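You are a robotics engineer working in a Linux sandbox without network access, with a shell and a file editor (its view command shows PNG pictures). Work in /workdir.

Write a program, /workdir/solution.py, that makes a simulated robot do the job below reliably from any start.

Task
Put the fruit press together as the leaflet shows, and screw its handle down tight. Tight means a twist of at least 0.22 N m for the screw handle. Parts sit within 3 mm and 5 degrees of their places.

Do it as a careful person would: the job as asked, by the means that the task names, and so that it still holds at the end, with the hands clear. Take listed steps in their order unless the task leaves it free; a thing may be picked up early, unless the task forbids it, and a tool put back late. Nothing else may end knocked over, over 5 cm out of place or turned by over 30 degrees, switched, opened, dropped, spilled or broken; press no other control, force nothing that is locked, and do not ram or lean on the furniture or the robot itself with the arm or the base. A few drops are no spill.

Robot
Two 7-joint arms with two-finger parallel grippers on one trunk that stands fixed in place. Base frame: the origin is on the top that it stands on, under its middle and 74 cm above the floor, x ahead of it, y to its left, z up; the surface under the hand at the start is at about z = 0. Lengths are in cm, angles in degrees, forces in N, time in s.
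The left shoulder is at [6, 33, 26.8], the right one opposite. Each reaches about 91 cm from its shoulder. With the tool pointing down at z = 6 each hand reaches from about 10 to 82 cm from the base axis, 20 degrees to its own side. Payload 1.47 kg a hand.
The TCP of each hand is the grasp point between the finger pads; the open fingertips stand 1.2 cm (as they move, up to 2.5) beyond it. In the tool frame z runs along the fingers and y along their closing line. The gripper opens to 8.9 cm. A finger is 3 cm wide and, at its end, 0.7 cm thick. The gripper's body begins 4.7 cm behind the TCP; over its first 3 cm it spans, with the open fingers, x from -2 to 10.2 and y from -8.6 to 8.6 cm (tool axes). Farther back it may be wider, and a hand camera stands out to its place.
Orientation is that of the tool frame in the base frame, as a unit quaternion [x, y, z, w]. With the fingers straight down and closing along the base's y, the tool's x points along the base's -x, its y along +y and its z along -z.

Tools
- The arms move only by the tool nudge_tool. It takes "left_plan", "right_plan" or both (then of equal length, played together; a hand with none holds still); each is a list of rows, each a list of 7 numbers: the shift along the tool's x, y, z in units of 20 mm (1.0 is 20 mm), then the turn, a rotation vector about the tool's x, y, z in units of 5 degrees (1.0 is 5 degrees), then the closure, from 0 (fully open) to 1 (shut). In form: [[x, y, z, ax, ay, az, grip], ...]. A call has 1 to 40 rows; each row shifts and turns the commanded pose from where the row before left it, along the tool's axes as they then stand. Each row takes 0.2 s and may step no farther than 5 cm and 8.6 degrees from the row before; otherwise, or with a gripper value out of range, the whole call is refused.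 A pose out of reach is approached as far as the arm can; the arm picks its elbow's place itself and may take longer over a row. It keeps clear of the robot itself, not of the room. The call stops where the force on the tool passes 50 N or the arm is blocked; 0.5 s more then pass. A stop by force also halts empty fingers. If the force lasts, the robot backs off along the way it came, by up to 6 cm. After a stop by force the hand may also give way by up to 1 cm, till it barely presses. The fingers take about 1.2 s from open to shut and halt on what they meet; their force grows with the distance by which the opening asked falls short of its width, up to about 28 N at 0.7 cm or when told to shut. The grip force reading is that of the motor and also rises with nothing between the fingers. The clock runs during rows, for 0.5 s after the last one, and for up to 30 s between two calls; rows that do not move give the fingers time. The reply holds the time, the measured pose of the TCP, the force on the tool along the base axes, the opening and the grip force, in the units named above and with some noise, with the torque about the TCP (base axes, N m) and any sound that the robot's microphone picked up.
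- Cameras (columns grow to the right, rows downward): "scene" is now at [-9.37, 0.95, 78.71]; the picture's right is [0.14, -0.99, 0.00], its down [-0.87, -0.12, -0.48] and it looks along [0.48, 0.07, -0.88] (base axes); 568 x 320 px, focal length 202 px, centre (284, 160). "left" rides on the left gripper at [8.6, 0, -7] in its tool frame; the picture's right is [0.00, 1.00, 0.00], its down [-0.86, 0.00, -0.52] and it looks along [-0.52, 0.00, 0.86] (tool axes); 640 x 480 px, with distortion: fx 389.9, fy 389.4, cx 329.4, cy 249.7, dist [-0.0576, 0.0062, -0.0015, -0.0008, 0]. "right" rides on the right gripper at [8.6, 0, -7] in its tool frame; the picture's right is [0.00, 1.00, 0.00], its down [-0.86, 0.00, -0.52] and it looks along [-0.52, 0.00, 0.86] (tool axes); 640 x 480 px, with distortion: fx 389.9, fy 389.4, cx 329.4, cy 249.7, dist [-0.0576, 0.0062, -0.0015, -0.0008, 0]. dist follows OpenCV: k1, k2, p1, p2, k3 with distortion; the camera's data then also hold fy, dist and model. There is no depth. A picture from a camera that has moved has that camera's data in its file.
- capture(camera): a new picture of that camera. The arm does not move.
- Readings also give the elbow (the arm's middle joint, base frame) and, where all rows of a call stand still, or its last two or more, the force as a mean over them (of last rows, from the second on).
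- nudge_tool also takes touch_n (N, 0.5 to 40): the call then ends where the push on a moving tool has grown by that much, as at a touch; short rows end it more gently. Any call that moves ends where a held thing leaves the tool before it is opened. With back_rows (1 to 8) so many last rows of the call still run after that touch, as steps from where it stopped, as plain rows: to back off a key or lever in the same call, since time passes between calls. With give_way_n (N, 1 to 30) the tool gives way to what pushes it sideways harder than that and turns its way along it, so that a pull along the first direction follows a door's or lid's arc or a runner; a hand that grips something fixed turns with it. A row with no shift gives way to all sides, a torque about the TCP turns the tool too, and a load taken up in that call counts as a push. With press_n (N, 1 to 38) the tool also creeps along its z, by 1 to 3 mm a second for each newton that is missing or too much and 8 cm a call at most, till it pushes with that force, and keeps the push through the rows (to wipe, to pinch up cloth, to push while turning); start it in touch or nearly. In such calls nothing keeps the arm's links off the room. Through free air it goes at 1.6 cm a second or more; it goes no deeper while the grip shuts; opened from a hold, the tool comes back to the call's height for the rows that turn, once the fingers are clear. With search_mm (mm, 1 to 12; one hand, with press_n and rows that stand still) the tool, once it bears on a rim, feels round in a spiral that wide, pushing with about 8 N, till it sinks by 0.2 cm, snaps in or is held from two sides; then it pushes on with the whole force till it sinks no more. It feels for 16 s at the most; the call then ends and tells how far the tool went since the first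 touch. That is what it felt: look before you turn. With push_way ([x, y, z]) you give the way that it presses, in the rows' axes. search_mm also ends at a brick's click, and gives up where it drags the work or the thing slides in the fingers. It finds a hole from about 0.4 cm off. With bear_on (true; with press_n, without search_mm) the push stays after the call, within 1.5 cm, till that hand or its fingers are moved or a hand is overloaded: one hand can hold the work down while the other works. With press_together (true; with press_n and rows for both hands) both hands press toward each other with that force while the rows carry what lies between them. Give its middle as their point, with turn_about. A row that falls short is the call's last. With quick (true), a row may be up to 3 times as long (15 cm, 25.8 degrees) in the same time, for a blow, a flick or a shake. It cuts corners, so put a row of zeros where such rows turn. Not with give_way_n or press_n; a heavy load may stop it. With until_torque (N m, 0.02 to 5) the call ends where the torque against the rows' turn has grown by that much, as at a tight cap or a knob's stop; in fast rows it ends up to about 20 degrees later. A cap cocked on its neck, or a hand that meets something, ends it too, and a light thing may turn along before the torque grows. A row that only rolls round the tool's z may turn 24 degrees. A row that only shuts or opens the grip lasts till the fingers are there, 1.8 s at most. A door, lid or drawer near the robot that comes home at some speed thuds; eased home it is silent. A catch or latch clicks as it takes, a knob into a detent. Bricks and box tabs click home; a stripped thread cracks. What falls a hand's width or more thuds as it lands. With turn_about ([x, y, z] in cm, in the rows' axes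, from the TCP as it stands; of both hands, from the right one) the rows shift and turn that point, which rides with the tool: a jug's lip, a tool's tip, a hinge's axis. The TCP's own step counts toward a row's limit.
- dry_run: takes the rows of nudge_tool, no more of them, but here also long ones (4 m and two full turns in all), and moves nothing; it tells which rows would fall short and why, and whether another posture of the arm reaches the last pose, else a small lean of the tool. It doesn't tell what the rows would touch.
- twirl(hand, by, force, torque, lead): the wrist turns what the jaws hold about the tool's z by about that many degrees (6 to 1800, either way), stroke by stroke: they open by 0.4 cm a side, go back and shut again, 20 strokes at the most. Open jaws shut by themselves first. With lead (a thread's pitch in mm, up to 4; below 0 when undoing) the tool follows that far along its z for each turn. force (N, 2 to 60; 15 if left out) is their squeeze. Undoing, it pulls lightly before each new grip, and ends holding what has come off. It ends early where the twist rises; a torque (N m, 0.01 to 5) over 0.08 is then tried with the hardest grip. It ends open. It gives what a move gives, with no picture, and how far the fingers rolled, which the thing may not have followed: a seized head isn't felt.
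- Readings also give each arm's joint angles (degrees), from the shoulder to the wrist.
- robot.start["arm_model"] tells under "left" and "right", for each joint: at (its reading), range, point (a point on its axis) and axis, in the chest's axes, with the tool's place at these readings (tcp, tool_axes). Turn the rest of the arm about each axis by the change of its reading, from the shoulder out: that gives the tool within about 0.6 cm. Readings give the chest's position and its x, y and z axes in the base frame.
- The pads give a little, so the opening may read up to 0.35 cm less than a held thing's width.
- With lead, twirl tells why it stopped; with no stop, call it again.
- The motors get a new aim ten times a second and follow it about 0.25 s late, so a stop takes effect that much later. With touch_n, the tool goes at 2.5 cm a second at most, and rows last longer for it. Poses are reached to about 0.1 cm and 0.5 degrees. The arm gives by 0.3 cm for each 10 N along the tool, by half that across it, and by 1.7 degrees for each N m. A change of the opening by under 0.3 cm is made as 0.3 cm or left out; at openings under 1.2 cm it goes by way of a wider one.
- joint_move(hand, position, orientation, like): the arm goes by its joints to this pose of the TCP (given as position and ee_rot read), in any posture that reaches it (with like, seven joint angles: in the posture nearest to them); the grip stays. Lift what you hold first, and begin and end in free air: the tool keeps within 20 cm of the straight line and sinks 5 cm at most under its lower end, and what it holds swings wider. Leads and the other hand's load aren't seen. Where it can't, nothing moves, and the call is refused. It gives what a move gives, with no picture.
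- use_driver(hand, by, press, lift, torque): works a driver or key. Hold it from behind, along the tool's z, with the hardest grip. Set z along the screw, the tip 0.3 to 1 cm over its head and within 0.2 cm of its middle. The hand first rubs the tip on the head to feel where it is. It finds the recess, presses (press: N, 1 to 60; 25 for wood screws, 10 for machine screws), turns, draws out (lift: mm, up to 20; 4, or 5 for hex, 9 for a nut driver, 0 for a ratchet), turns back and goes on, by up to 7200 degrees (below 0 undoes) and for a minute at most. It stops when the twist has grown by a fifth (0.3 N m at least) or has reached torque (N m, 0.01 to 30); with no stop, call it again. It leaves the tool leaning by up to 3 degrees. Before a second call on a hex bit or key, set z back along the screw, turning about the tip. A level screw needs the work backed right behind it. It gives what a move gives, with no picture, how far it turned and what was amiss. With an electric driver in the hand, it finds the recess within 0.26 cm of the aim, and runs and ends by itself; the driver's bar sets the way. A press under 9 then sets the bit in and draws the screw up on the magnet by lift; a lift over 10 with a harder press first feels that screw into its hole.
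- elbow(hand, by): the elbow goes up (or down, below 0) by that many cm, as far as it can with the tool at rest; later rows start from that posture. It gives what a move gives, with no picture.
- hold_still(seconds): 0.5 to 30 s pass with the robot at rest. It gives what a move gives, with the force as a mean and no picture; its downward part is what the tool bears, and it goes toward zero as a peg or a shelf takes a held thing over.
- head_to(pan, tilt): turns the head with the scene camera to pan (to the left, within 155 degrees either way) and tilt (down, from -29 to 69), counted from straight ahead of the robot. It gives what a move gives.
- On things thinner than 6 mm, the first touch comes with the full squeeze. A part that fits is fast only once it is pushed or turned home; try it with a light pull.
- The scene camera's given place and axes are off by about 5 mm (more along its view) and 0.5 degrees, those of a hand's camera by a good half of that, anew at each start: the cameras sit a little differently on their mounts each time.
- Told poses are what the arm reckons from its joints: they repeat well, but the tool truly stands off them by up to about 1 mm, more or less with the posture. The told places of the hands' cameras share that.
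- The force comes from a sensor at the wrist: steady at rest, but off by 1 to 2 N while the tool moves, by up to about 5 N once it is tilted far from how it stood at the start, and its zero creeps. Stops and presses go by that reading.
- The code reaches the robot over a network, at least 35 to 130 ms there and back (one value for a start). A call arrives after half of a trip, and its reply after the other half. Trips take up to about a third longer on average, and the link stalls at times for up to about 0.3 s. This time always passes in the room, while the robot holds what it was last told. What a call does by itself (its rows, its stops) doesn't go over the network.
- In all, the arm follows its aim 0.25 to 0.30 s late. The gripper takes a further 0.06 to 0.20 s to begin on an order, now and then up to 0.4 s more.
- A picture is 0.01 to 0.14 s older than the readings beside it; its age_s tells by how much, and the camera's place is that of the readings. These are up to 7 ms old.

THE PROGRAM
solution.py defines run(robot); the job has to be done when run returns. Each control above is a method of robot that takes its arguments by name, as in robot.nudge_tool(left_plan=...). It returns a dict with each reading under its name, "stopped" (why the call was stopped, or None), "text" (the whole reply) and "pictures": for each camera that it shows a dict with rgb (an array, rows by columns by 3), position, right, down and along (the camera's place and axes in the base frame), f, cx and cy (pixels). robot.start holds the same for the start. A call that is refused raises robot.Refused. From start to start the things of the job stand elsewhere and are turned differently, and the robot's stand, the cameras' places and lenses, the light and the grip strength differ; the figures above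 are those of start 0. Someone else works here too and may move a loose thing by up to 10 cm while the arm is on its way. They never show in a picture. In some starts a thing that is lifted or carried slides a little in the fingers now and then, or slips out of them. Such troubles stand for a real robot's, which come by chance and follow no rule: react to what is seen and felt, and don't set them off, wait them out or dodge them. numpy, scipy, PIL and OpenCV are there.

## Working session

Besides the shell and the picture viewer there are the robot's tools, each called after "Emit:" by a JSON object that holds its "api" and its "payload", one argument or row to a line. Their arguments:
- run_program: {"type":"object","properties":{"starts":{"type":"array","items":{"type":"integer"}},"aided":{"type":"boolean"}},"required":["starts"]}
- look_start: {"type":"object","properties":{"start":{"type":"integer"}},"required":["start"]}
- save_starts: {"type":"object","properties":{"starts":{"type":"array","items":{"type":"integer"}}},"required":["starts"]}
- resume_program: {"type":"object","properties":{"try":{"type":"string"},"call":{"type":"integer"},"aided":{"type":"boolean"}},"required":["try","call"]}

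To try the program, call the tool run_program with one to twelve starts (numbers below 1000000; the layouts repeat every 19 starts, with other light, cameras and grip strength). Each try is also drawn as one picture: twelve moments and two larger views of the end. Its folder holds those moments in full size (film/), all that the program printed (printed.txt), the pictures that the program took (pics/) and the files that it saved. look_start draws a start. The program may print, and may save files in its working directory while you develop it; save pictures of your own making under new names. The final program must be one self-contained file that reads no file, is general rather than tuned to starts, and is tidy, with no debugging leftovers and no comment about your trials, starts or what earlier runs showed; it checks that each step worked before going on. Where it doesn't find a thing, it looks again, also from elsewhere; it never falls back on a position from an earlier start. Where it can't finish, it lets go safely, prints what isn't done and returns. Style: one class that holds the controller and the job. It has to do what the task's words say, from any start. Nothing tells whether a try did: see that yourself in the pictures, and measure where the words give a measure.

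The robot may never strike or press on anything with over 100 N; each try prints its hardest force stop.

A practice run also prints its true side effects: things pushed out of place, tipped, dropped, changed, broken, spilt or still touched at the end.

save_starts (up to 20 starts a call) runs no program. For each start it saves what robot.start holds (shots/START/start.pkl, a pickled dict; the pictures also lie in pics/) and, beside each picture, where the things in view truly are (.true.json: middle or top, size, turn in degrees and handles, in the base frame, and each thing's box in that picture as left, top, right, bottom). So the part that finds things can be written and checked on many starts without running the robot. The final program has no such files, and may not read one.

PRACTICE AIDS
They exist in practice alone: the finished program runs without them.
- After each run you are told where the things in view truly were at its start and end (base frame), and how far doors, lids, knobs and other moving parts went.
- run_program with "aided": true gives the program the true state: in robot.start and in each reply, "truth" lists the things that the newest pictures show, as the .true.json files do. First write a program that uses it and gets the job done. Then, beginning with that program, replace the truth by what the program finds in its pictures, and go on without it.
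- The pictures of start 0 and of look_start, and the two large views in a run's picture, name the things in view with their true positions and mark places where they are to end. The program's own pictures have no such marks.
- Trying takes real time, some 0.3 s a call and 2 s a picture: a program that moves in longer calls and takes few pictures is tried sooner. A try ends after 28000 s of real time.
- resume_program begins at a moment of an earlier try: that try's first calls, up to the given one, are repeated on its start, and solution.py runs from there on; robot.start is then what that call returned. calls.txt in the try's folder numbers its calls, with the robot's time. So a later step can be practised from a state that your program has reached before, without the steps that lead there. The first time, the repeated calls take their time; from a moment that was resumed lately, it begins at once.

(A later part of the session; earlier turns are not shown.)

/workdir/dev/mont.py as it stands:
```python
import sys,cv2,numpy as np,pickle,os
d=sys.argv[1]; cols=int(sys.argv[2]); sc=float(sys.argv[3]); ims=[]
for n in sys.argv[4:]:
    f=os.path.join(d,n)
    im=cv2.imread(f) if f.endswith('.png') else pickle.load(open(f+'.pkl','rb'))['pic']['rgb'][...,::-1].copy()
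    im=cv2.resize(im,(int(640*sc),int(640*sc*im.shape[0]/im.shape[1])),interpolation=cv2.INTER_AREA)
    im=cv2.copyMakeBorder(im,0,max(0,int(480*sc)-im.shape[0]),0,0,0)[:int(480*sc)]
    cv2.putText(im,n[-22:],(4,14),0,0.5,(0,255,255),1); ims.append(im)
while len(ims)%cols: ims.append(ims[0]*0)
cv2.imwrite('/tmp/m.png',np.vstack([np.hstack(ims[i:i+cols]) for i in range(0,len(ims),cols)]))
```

Emit:
{"api": "run_program", "payload": {
  "starts": [0,5,7,9,11,18],
  "aided": true
}}

```text
start 0: the program crashed; ended at 4 s after 3 calls; force stops 0; side effects: none; picture: runs/008_start0/film.png
truly, at the start (base frame, cm): fruit press base middle [33.1, 7.4, 8.2], turned -91.0 degrees; basket stave middle [40.2, 44.7, 5.8], turned -86.0 degrees; basket stave middle [40.7, 38.2, 5.8], turned -86.0 degrees; basket stave middle [41.1, 31.6, 5.8], turned -86.0 degrees; basket stave middle [41.6, 25.0, 5.8], turned -86.0 degrees; basket stave middle [45.2, 45.1, 5.8], turned -86.0 degrees; basket stave middle [45.7, 38.5, 5.8], turned -86.0 degrees; basket stave middle [46.1, 31.9, 5.8], turned -86.0 degrees; basket stave middle [46.6, 25.3, 5.8], turned -86.0 degrees; basket hoop middle [39.4, -14.0, 1.7], turned -90.0 degrees; sieve disc middle [22.0, 28.4, 1.8], turned -102.0 degrees; pressing plate middle [19.9, 46.6, 2.6], turned -76.0 degrees; spacer block middle [43.1, -28.0, 2.1], turned -90.0 degrees; spacer block middle [36.0, -26.1, 2.1], turned -105.0 degrees; thrust washer middle [26.1, -27.5, 1.9], turned -90.0 degrees; screw handle middle [26.1, -14.0, 2.0], turned -90.0 degrees
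truly, at the end (base frame, cm): fruit press base middle [33.1, 7.4, 8.2], turned -91.0 degrees; basket stave middle [40.2, 44.7, 5.8], turned -86.0 degrees; basket stave middle [40.7, 38.2, 5.8], turned -86.0 degrees; basket stave middle [41.1, 31.6, 5.8], turned -86.0 degrees; basket stave middle [41.6, 25.0, 5.8], turned -86.0 degrees; basket stave middle [45.2, 45.1, 5.8], turned -86.0 degrees; basket stave middle [45.7, 38.5, 5.8], turned -86.0 degrees; basket stave middle [46.1, 31.9, 5.8], turned -86.0 degrees; basket stave middle [46.6, 25.3, 5.8], turned -86.0 degrees; basket hoop middle [39.4, -14.0, 1.7], turned -90.0 degrees; sieve disc middle [22.0, 28.4, 1.8], turned -102.0 degrees; pressing plate middle [19.9, 46.6, 2.6], turned -76.0 degrees; spacer block middle [43.1, -28.0, 2.1], turned -90.0 degrees; spacer block middle [36.0, -26.1, 2.1], turned -105.0 degrees; thrust washer middle [26.1, -27.5, 1.9], turned -90.0 degrees; screw handle middle [26.1, -14.0, 2.0], turned -90.0 degrees
Traceback (most recent call last):
  File "solution.py", line 131, in run
    p,R=b.viewpose(h,c,30,psi,lean,side,ahead); p[2]=max(p[2],21); b.move(h,(p,R)); b.snap(h,f'cal{h}{i}')
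                                                                                    ~~~~~~^^^^^^^^^^^^^^^^
  File "solution.py", line 117, in snap
    pickle.dump({'pic':r['pictures'][cam],'truth':r.get('truth'),'pose':s.pose(cam),'w':r[cam+'_grip_width']},open(name+'.pkl','wb'))
                                                                                        ~^^^^^^^^^^^^^^^^^^^
KeyError: 'left_grip_width'

start 5: the program crashed; ended at 13 s after 4 calls; force stops 0; side effects: none; picture: runs/008_start5/film.png
truly, at the start (base frame, cm): fruit press base middle [21.4, 22.0, 8.2], turned -90.0 degrees; basket stave middle [29.9, 60.1, 5.8], turned -86.0 degrees; basket stave middle [30.3, 53.5, 5.8], turned -86.0 degrees; basket stave middle [30.8, 46.9, 5.8], turned -86.0 degrees; basket stave middle [31.2, 40.3, 5.8], turned -86.0 degrees; basket stave middle [34.9, 60.4, 5.8], turned -86.0 degrees; basket stave middle [35.3, 53.8, 5.8], turned -86.0 degrees; basket stave middle [35.8, 47.2, 5.8], turned -86.0 degrees; basket stave middle [36.2, 40.6, 5.8], turned -86.0 degrees; basket hoop middle [28.5, 4.0, 1.7], turned -13.0 degrees; sieve disc middle [19.2, 39.6, 2.0], turned -128.0 degrees; pressing plate middle [10.9, 53.4, 2.6], turned -56.0 degrees; spacer block middle [33.1, -13.0, 2.1], turned -90.0 degrees; spacer block middle [23.3, -13.2, 2.1], turned 134.0 degrees; thrust washer middle [16.1, -12.5, 1.9], turned -90.0 degrees; screw handle middle [16.1, 1.0, 2.0], turned -90.0 degrees
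truly, at the end (base frame, cm): fruit press base middle [21.4, 22.0, 8.2], turned -90.0 degrees; basket stave middle [29.9, 60.1, 5.8], turned -86.0 degrees; basket stave middle [30.3, 53.5, 5.8], turned -86.0 degrees; basket stave middle [30.8, 46.9, 5.8], turned -86.0 degrees; basket stave middle [31.2, 40.3, 5.8], turned -86.0 degrees; basket stave middle [34.9, 60.4, 5.8], turned -86.0 degrees; basket stave middle [35.3, 53.8, 5.8], turned -86.0 degrees; basket stave middle [35.8, 47.2, 5.8], turned -86.0 degrees; basket stave middle [36.2, 40.6, 5.8], turned -86.0 degrees; basket hoop middle [28.5, 4.0, 1.7], turned -13.0 degrees; sieve disc middle [19.2, 39.6, 2.0], turned -128.0 degrees; spacer block middle [33.1, -13.0, 2.1], turned -90.0 degrees; spacer block middle [23.3, -13.2, 2.1], turned 134.0 degrees; thrust washer middle [16.1, -12.5, 1.9], turned -90.0 degrees; screw handle middle [16.1, 1.0, 2.0], turned -90.0 degrees; hoop board middle [24.6, -4.5, 0.8], turned -90.0 degrees
Traceback (most recent call last):
  File "solution.py", line 131, in run
    p,R=b.viewpose(h,c,30,psi,lean,side,ahead); p[2]=max(p[2],21); b.move(h,(p,R)); b.snap(h,f'cal{h}{i}')
                                                                                    ~~~~~~^^^^^^^^^^^^^^^^
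  File "solution.py", line 117, in snap
    pickle.dump({'pic':r['pictures'][cam],'truth':r.get('truth'),'pose':s.pose(cam),'w':r[cam+'_grip_width']},open(name+'.pkl','wb'))
                                                                                        ~^^^^^^^^^^^^^^^^^^^
KeyError: 'left_grip_width'

start 7: the program crashed; ended at 5 s after 3 calls; force stops 0; side effects: none; picture: runs/008_start7/film.png
truly, at the start (base frame, cm): fruit press base middle [32.7, 10.1, 8.2], turned -91.0 degrees; basket stave middle [42.5, 51.4, 5.8], turned -94.0 degrees; basket stave middle [42.0, 44.8, 5.8], turned -94.0 degrees; basket stave middle [41.4, 38.2, 5.8], turned -94.0 degrees; basket stave middle [40.9, 31.7, 5.8], turned -94.0 degrees; basket stave middle [47.4, 51.0, 5.8], turned -94.0 degrees; basket stave middle [46.9, 44.4, 5.8], turned -94.0 degrees; basket stave middle [46.4, 37.9, 5.8], turned -94.0 degrees; basket stave middle [45.9, 31.3, 5.8], turned -94.0 degrees; basket hoop middle [39.4, -9.0, 1.7], turned -90.0 degrees; sieve disc middle [35.8, 45.1, 2.0], turned 175.0 degrees; pressing plate middle [23.8, 52.7, 2.7], turned -174.0 degrees; spacer block middle [41.8, -22.0, 2.1], turned 16.0 degrees; spacer block middle [34.8, -23.0, 2.1], turned -90.0 degrees; thrust washer middle [26.1, -22.5, 1.9], turned -90.0 degrees; screw handle middle [26.1, -9.0, 2.0], turned -90.0 degrees
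truly, at the end (base frame, cm): fruit press base middle [32.7, 10.1, 8.2], turned -91.0 degrees; basket stave middle [42.5, 51.4, 5.8], turned -94.0 degrees; basket stave middle [42.0, 44.8, 5.8], turned -94.0 degrees; basket stave middle [41.4, 38.2, 5.8], turned -94.0 degrees; basket stave middle [40.9, 31.7, 5.8], turned -94.0 degrees; basket stave middle [47.4, 51.0, 5.8], turned -94.0 degrees; basket stave middle [46.9, 44.4, 5.8], turned -94.0 degrees; basket stave middle [46.4, 37.9, 5.8], turned -94.0 degrees; basket stave middle [45.9, 31.3, 5.8], turned -94.0 degrees; basket hoop middle [39.4, -9.0, 1.7], turned -90.0 degrees; sieve disc middle [35.8, 45.1, 2.0], turned 175.0 degrees; pressing plate middle [23.8, 52.7, 2.7], turned -174.0 degrees; spacer block middle [41.8, -22.0, 2.1], turned 16.0 degrees; spacer block middle [34.8, -23.0, 2.1], turned -90.0 degrees; thrust washer middle [26.1, -22.5, 1.9], turned -90.0 degrees; screw handle middle [26.1, -9.0, 2.0], turned -90.0 degrees
Traceback (most recent call last):
  File "solution.py", line 131, in run
    p,R=b.viewpose(h,c,30,psi,lean,side,ahead); p[2]=max(p[2],21); b.move(h,(p,R)); b.snap(h,f'cal{h}{i}')
                                                                                    ~~~~~~^^^^^^^^^^^^^^^^
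  File "solution.py", line 117, in snap
    pickle.dump({'pic':r['pictures'][cam],'truth':r.get('truth'),'pose':s.pose(cam),'w':r[cam+'_grip_width']},open(name+'.pkl','wb'))
                                                                                        ~^^^^^^^^^^^^^^^^^^^
KeyError: 'left_grip_width'

start 9: the program crashed; ended at 6 s after 3 calls; force stops 0; side effects: none; picture: runs/008_start9/film.png
truly, at the start (base frame, cm): fruit press base middle [31.5, -4.7, 8.2], turned -91.0 degrees; basket stave middle [41.6, 33.7, 5.8], turned -91.0 degrees; basket stave middle [41.4, 27.1, 5.8], turned -91.0 degrees; basket stave middle [41.2, 20.5, 5.8], turned -91.0 degrees; basket stave middle [41.1, 13.9, 5.8], turned -91.0 degrees; basket stave middle [46.6, 33.6, 5.8], turned -91.0 degrees; basket stave middle [46.4, 27.0, 5.8], turned -91.0 degrees; basket stave middle [46.2, 20.4, 5.8], turned -91.0 degrees; basket stave middle [46.1, 13.8, 5.8], turned -91.0 degrees; basket hoop middle [41.5, -24.1, 1.7], turned 100.0 degrees; sieve disc middle [34.1, 12.7, 2.0], turned -179.0 degrees; pressing plate middle [25.0, 30.4, 2.8], turned -8.0 degrees; spacer block middle [43.1, -38.0, 2.1], turned -90.0 degrees; spacer block middle [34.8, -38.0, 2.1], turned -90.0 degrees; thrust washer middle [28.5, -39.4, 1.7], turned -73.0 degrees; screw handle middle [26.1, -24.0, 2.0], turned -90.0 degrees
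truly, at the end (base frame, cm): fruit press base middle [31.5, -4.7, 8.2], turned -91.0 degrees; basket stave middle [41.6, 33.7, 5.8], turned -91.0 degrees; basket stave middle [41.4, 27.1, 5.8], turned -91.0 degrees; basket stave middle [41.2, 20.5, 5.8], turned -91.0 degrees; basket stave middle [41.1, 13.9, 5.8], turned -91.0 degrees; basket stave middle [46.6, 33.6, 5.8], turned -91.0 degrees; basket stave middle [46.4, 27.0, 5.8], turned -91.0 degrees; basket stave middle [46.2, 20.4, 5.8], turned -91.0 degrees; basket stave middle [46.1, 13.8, 5.8], turned -91.0 degrees; basket hoop middle [41.5, -24.1, 1.7], turned 100.0 degrees; sieve disc middle [34.1, 12.7, 2.0], turned -179.0 degrees; pressing plate middle [25.0, 30.4, 2.8], turned -8.0 degrees; spacer block middle [43.1, -38.0, 2.1], turned -90.0 degrees; spacer block middle [34.8, -38.0, 2.1], turned -90.0 degrees; thrust washer middle [28.5, -39.4, 1.7], turned -73.0 degrees; screw handle middle [26.1, -24.0, 2.0], turned -90.0 degrees
Traceback (most recent call last):
  File "solution.py", line 131, in run
    p,R=b.viewpose(h,c,30,psi,lean,side,ahead); p[2]=max(p[2],21); b.move(h,(p,R)); b.snap(h,f'cal{h}{i}')
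                                                                                    ~~~~~~^^^^^^^^^^^^^^^^
  File "solution.py", line 117, in snap
    pickle.dump({'pic':r['pictures'][cam],'truth':r.get('truth'),'pose':s.pose(cam),'w':r[cam+'_grip_width']},open(name+'.pkl','wb'))
                                                                                        ~^^^^^^^^^^^^^^^^^^^
KeyError: 'left_grip_width'

start 11: the program crashed; ended at 5 s after 3 calls; force stops 0; side effects: none; picture: runs/008_start11/film.png
truly, at the start (base frame, cm): fruit press base middle [32.7, -2.7, 8.2], turned -92.0 degrees; basket stave middle [40.3, 36.0, 5.8], turned -85.0 degrees; basket stave middle [40.8, 29.4, 5.8], turned -85.0 degrees; basket stave middle [41.4, 22.8, 5.8], turned -85.0 degrees; basket stave middle [41.9, 16.2, 5.8], turned -85.0 degrees; basket stave middle [45.3, 36.4, 5.8], turned -85.0 degrees; basket stave middle [45.8, 29.8, 5.8], turned -85.0 degrees; basket stave middle [46.3, 23.2, 5.8], turned -85.0 degrees; basket stave middle [46.9, 16.6, 5.8], turned -85.0 degrees; basket hoop middle [40.8, -21.5, 1.7], turned -80.0 degrees; sieve disc middle [26.6, 17.7, 2.0], turned 172.0 degrees; pressing plate middle [20.0, 32.6, 2.5], turned -43.0 degrees; spacer block middle [43.1, -38.0, 2.1], turned -90.0 degrees; spacer block middle [32.7, -33.4, 2.1], turned 71.0 degrees; thrust washer middle [26.1, -37.5, 1.9], turned -90.0 degrees; screw handle middle [26.1, -24.0, 2.0], turned -90.0 degrees
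truly, at the end (base frame, cm): fruit press base middle [32.7, -2.7, 8.2], turned -92.0 degrees; basket stave middle [40.3, 36.0, 5.8], turned -85.0 degrees; basket stave middle [40.8, 29.4, 5.8], turned -85.0 degrees; basket stave middle [41.4, 22.8, 5.8], turned -85.0 degrees; basket stave middle [41.9, 16.2, 5.8], turned -85.0 degrees; basket stave middle [45.3, 36.4, 5.8], turned -85.0 degrees; basket stave middle [45.8, 29.8, 5.8], turned -85.0 degrees; basket stave middle [46.3, 23.2, 5.8], turned -85.0 degrees; basket stave middle [46.9, 16.6, 5.8], turned -85.0 degrees; basket hoop middle [40.8, -21.5, 1.7], turned -80.0 degrees; sieve disc middle [26.6, 17.7, 2.0], turned 172.0 degrees; pressing plate middle [20.0, 32.6, 2.5], turned -43.0 degrees; spacer block middle [43.1, -38.0, 2.1], turned -90.0 degrees; spacer block middle [32.7, -33.4, 2.1], turned 71.0 degrees; thrust washer middle [26.1, -37.5, 1.9], turned -90.0 degrees; screw handle middle [26.1, -24.0, 2.0], turned -90.0 degrees
Traceback (most recent call last):
  File "solution.py", line 131, in run
    p,R=b.viewpose(h,c,30,psi,lean,side,ahead); p[2]=max(p[2],21); b.move(h,(p,R)); b.snap(h,f'cal{h}{i}')
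                                                                                    ~~~~~~^^^^^^^^^^^^^^^^
  File "solution.py", line 117, in snap
    pickle.dump({'pic':r['pictures'][cam],'truth':r.get('truth'),'pose':s.pose(cam),'w':r[cam+'_grip_width']},open(name+'.pkl','wb'))
                                                                                        ~^^^^^^^^^^^^^^^^^^^
KeyError: 'left_grip_width'

start 18: the program crashed; ended at 5 s after 3 calls; force stops 0; side effects: none; picture: runs/008_start18/film.png
truly, at the start (base frame, cm): fruit press base middle [28.2, 1.3, 8.2], turned -88.0 degrees; basket stave middle [34.6, 38.4, 5.8], turned -90.0 degrees; basket stave middle [34.6, 31.8, 5.8], turned -90.0 degrees; basket stave middle [34.6, 25.2, 5.8], turned -90.0 degrees; basket stave middle [34.6, 18.6, 5.8], turned -90.0 degrees; basket stave middle [39.6, 38.4, 5.8], turned -90.0 degrees; basket stave middle [39.6, 31.8, 5.8], turned -90.0 degrees; basket stave middle [39.6, 25.2, 5.8], turned -90.0 degrees; basket stave middle [39.6, 18.6, 5.8], turned -90.0 degrees; basket hoop middle [34.7, -18.8, 1.7], turned -90.0 degrees; sieve disc middle [17.6, 21.5, 2.0], turned -135.0 degrees; pressing plate middle [17.8, 37.0, 2.8], turned -106.0 degrees; spacer block middle [38.3, -32.9, 2.1], turned -90.0 degrees; spacer block middle [31.1, -30.6, 2.1], turned -58.0 degrees; thrust washer middle [21.4, -32.3, 1.9], turned -90.0 degrees; screw handle middle [21.4, -18.8, 2.0], turned -90.0 degrees
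truly, at the end (base frame, cm): fruit press base middle [28.2, 1.3, 8.2], turned -88.0 degrees; basket stave middle [34.6, 38.4, 5.8], turned -90.0 degrees; basket stave middle [34.6, 31.8, 5.8], turned -90.0 degrees; basket stave middle [34.6, 25.2, 5.8], turned -90.0 degrees; basket stave middle [34.6, 18.6, 5.8], turned -90.0 degrees; basket stave middle [39.6, 38.4, 5.8], turned -90.0 degrees; basket stave middle [39.6, 31.8, 5.8], turned -90.0 degrees; basket stave middle [39.6, 25.2, 5.8], turned -90.0 degrees; basket stave middle [39.6, 18.6, 5.8], turned -90.0 degrees; basket hoop middle [34.7, -18.8, 1.7], turned -90.0 degrees; sieve disc middle [17.6, 21.5, 2.0], turned -135.0 degrees; pressing plate middle [17.8, 37.0, 2.8], turned -106.0 degrees; spacer block middle [38.3, -32.9, 2.1], turned -90.0 degrees; spacer block middle [31.1, -30.6, 2.1], turned -58.0 degrees; thrust washer middle [21.4, -32.3, 1.9], turned -90.0 degrees; screw handle middle [21.4, -18.8, 2.0], turned -90.0 degrees
Traceback (most recent call last):
  File "solution.py", line 131, in run
    p,R=b.viewpose(h,c,30,psi,lean,side,ahead); p[2]=max(p[2],21); b.move(h,(p,R)); b.snap(h,f'cal{h}{i}')
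                                                                                    ~~~~~~^^^^^^^^^^^^^^^^
  File "solution.py", line 117, in snap
    pickle.dump({'pic':r['pictures'][cam],'truth':r.get('truth'),'pose':s.pose(cam),'w':r[cam+'_grip_width']},open(name+'.pkl','wb'))
                                                                                        ~^^^^^^^^^^^^^^^^^^^
KeyError: 'left_grip_width'
```

```bash
cd /workdir; ls runs; cat runs/*_start5/log.txt | cut -c1-260
```

```text
002_start0
003_start0
004_start3
005_start3
006_start3
007_start3
008_start0
008_start11
008_start18
008_start5
008_start7
008_start9
1 right [ 32. -30.  30.] psi 60 e [-0.07 -0.03  0.01] [-0.052 -0.102  0.185] J [20.7, -44.7, -9.7, 141.4, -7.0, 82.8, -112.1] t 2.8
3 left [24.986 12.367 24.421] psi 63 e [ 0.004 -0.047  0.099] [ 0.352  0.059 -0.052] J [50.7, -29.2, -13.5, 140.4, 9.8, 80.1, -127.2] t 12.8
```

```bash
cd /workdir; sed -i "s/'w':r\[cam+'_grip_width'\]/'w':s.last[cam+'_grip_width']/" dev/mot.py; cat dev/vis.py dev/mot.py dev/e6.py > solution.py
```

```text
(no output)
```

Emit:
{"api": "run_program", "payload": {
  "starts": [5],
  "aided": true
}}

```text
start 5: the program ran to its end; ended at 72 s after 46 calls; force stops 0; side effects: none; picture: runs/009_start5/film.png
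truly, at the start (base frame, cm): fruit press base middle [21.4, 22.0, 8.2], turned -90.0 degrees; basket stave middle [29.9, 60.1, 5.8], turned -86.0 degrees; basket stave middle [30.3, 53.5, 5.8], turned -86.0 degrees; basket stave middle [30.8, 46.9, 5.8], turned -86.0 degrees; basket stave middle [31.2, 40.3, 5.8], turned -86.0 degrees; basket stave middle [34.9, 60.4, 5.8], turned -86.0 degrees; basket stave middle [35.3, 53.8, 5.8], turned -86.0 degrees; basket stave middle [35.8, 47.2, 5.8], turned -86.0 degrees; basket stave middle [36.2, 40.6, 5.8], turned -86.0 degrees; basket hoop middle [28.5, 4.0, 1.7], turned -13.0 degrees; sieve disc middle [19.2, 39.6, 2.0], turned -128.0 degrees; pressing plate middle [10.9, 53.4, 2.6], turned -56.0 degrees; spacer block middle [33.1, -13.0, 2.1], turned -90.0 degrees; spacer block middle [23.3, -13.2, 2.1], turned 134.0 degrees; thrust washer middle [16.1, -12.5, 1.9], turned -90.0 degrees; screw handle middle [16.1, 1.0, 2.0], turned -90.0 degrees
truly, at the end (base frame, cm): fruit press base middle [21.4, 22.0, 8.2], turned -90.0 degrees; basket stave middle [29.9, 60.1, 5.8], turned -86.0 degrees; basket stave middle [30.3, 53.5, 5.8], turned -86.0 degrees; basket stave middle [30.8, 46.9, 5.8], turned -86.0 degrees; basket stave middle [31.2, 40.3, 5.8], turned -86.0 degrees; basket stave middle [34.9, 60.4, 5.8], turned -86.0 degrees; basket stave middle [35.3, 53.8, 5.8], turned -86.0 degrees; basket stave middle [35.8, 47.2, 5.8], turned -86.0 degrees; basket stave middle [36.2, 40.6, 5.8], turned -86.0 degrees; basket hoop middle [28.5, 4.0, 1.7], turned -13.0 degrees; sieve disc middle [19.2, 39.6, 2.0], turned -128.0 degrees; pressing plate middle [10.9, 53.4, 2.6], turned -56.0 degrees; spacer block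 middle [33.1, -13.0, 2.1], turned -90.0 degrees; spacer block middle [23.3, -13.2, 2.1], turned 134.0 degrees; thrust washer middle [16.1, -12.5, 1.9], turned -90.0 degrees; screw handle middle [16.1, 1.0, 2.0], turned -90.0 degrees
```

```bash
cd /workdir; d=$(ls -d runs/* | tail -1); cat $d/log.txt | sed 's/  */ /g' | cut -c1-200; python3 dev/mont.py $d 4 0.6 calleft0 calleft1 calleft2 calleft3 rack0 rack1 survL survR disc plate hoop0 handle0
```

```text
1 right [ 32. -30. 30.] psi 60 e [-0.08 -0.07 -0.01] [ 0.256 -0.001 -0.071] J [20.7, -44.7, -10.0, 141.4, -6.8, 82.8, -112.1] t 2.6
3 left [24.986 12.367 24.421] psi 63 e [ 0.064 -0.007 0.059] [-0.096 -0.004 0.027] J [50.3, -29.5, -13.4, 140.7, 10.0, 79.7, -127.5] t 12.7
5 left [19.478 31.594 24.421] psi 22 e [-0.018 0.016 0.059] [-0.284 -0.145 0.181] J [34.0, -61.6, -25.5, 153.4, -9.4, 101.2, -140.2] t 14.6
7 left [23.407 11.441 21.356] psi 147 e [0.063 0.009 0.064] [0.347 0.198 0.064] J [13.5, -36.0, 36.3, 144.1, 12.7, 76.4, -45.6] t 17.8
9 left [16.386 22.415 24.421] psi 222 e [-0.006 0.005 0.009] [-0.272 -0.159 0.242] J [41.5, -96.7, 17.3, 169.0, 5.1, 91.4, 39.1] t 21.8
11 left [32.836 47.355 30.346] psi 102 e [0.074 0.085 0.054] [-0.173 0.241 0.033] J [54.7, -88.8, -46.5, 133.8, -45.0, 101.6, -28.4] t 24.3
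13 left [28.777 41.972 29.316] psi 38 e [ 0.003 -0.012 0.074] [0.105 0.217 0.094] J [74.2, -89.8, -39.5, 135.0, -43.5, 122.0, -75.3] t 27.1
15 left [14.833 52.335 27.228] psi 36 e [0.067 0.045 0.122] [ 0.064 -0.376 -0.093] J [28.4, -99.5, -48.7, 132.4, -32.8, 123.0, -74.2] t 30.0
17 left [19.2 39.6 12. ] psi 135 e [ 0.02 -0.02 0.09] [ 0. 0. -0.207] J [1.5, -88.0, -34.6, 181.1, -34.6, 87.1, -16.5] t 34.3
19 left [19.2 39.6 22. ] psi 135 e [ 0.05 -0.01 0.09] [ 0.113 -0.018 -0.32 ] J [11.7, -83.0, -22.3, 164.4, -22.4, 97.4, -12.9] t 35.8
20 left [10.9 53.4 12. ] psi 90 e [0.03 0.03 0.09] [ 0.114 -0.013 -0.047] J [-10.5, -98.2, -61.2, 167.6, -63.4, 103.9, -35.2] t 38.2
22 left [10.9 53.4 22. ] psi 90 e [0.06 0. 0.11] [ 0.114 -0.013 -0.047] J [-1.2, -90.6, -41.9, 154.7, -45.1, 109.0, -32.4] t 39.7
23 left [32. 56. 30.] psi 60 e [-0.05 -0.02 0.05] [-0.323 -0.032 0.199] J [48.5, -67.1, -51.7, 124.7, -47.9, 104.3, -71.5] t 42.9
24 right [26.221 12.801 24.421] psi 43 e [0.049 0.019 0.049] [-0.196 0.077 0.09 ] J [53.3, 19.0, 8.6, 88.9, 9.4, 88.4, -143.3] t 45.8
26 right [18.249 31.143 24.421] psi 56 e [ 1.081 -2.533 -0.041] [ 0.013 -0.015 -0.189] J [68.8, 59.7, 12.2, 23.4, 5.7, 109.7, -125.9] t 47.9 right hand out of reach, approached as far as the arm can: 
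28 right [16.442 30.854 21.356] psi 137 e [ 2.038 -1.574 2.164] [11.278 20.139 54.31 ] J [72.4, 36.6, 4.2, 64.7, 7.5, 81.0, -104.0] t 49.6 right hand out of reach, approached as far as the arm can: ro
30 right [17.999 17.919 24.421] psi 213 e [-0.009 -0.039 0.049] [-0.264 -0.307 -0.176] J [82.4, -1.1, -1.6, 120.8, -17.6, 45.6, 48.1] t 54.0
32 right [24.57 -3.291 24.34 ] psi 29 e [-0.03 -0.019 0.05 ] [ 0.219 -0.258 -0.157] J [111.5, -9.0, -56.9, 118.5, 3.6, 88.6, -153.5] t 59.1
34 right [28.5 4. 14. ] psi 59 e [-0.03 0. 0.02] [-0.115 -0.115 0.229] J [108.1, -0.2, -49.2, 132.6, -0.4, 47.6, -121.1] t 61.3
36 right [ 33.1 -13. 9. ] psi 36 e [ 0.05 -0.03 0.07] [-0.115 -0.115 0.344] J [93.6, -20.9, -59.9, 153.3, -28.2, 41.0, -122.8] t 63.6
38 right [ 23.3 -13.2 9. ] psi 49 e [ 0.01 -0.03 0.1 ] [-0.115 -0.115 0.229] J [85.6, -35.5, -42.8, 166.7, -33.5, 46.2, -107.0] t 65.5
40 right [ 16.1 -12.5 7.5] psi 64 e [ 0.05 -0.1 0.07] [-0.229 -0.115 0.344] J [88.7, -39.0, -33.4, 174.3, -30.2, 44.0, -96.0] t 67.5
42 right [16.1 1. 8.5] psi 163 e [ 0.07 0.01 -0.03] [-0.243 -0.081 -0. ] J [87.5, -7.1, -14.4, 151.2, -3.2, 35.9, -14.2] t 71.2
```

View /tmp/m.png

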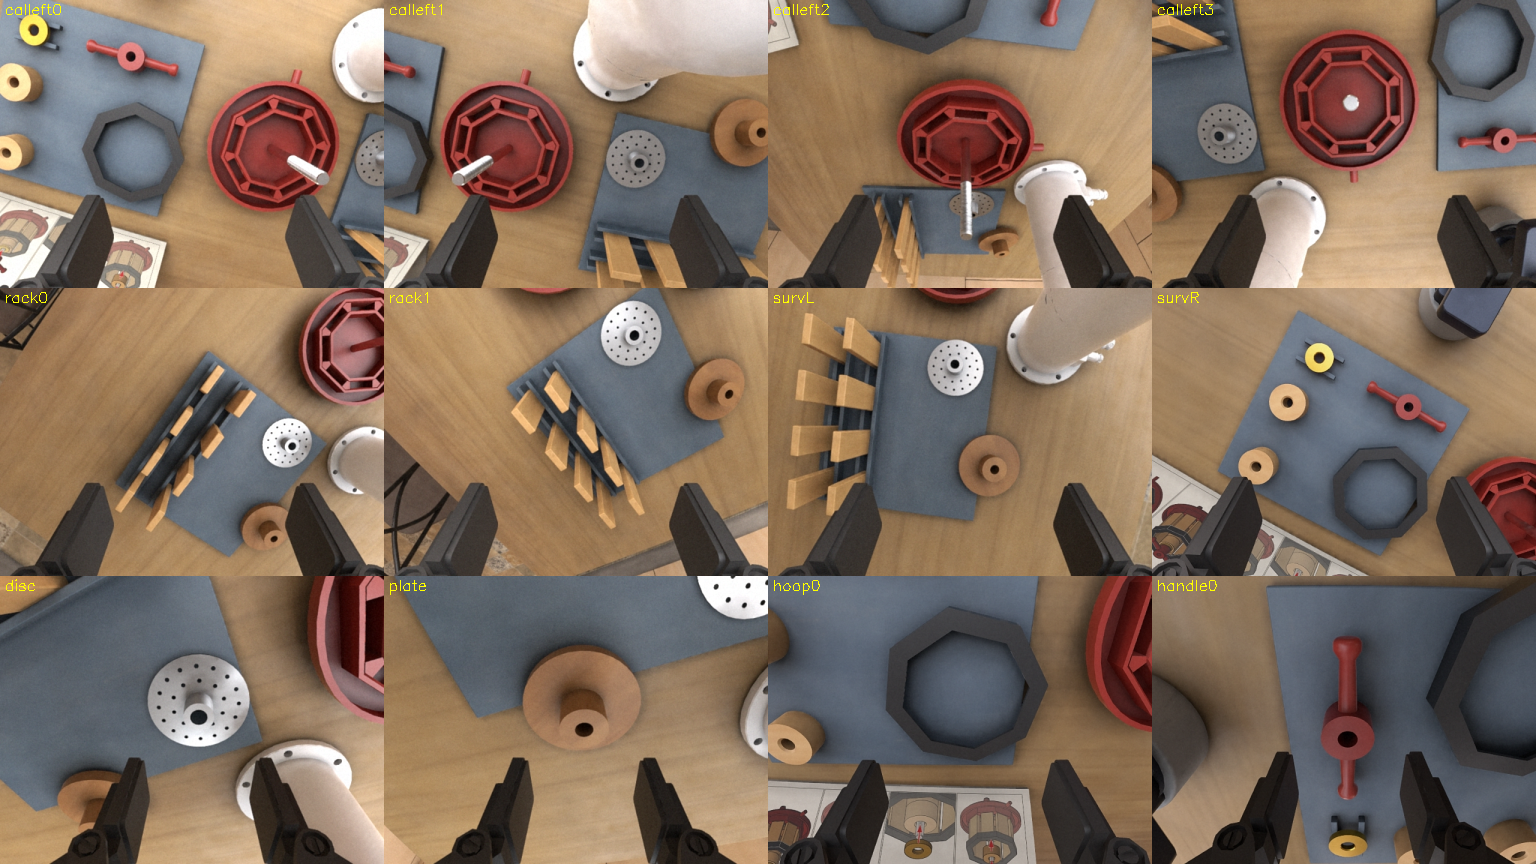

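```bash
cd /workdir && ls . dev runs && wc -l dev/*.py
```

```text
.:
dev
pics
runs
shots
solution.py
start0

dev:
base.py
base2.py
e1.py
e2.py
e3.py
e4.py
e5.py
e6.py
kin.py
mont.py
mot.py
vis.py

runs:
002_start0
003_start0
004_start3
005_start3
006_start3
007_start3
008_start0
008_start11
008_start18
008_start5
008_start7
008_start9
009_start5
   43 dev/base.py
   75 dev/base2.py
   27 dev/e1.py
   29 dev/e2.py
   38 dev/e3.py
   42 dev/e4.py
   21 dev/e5.py
   28 dev/e6.py
   24 dev/kin.py
   10 dev/mont.py
   57 dev/mot.py
   64 dev/vis.py
  458 total
```

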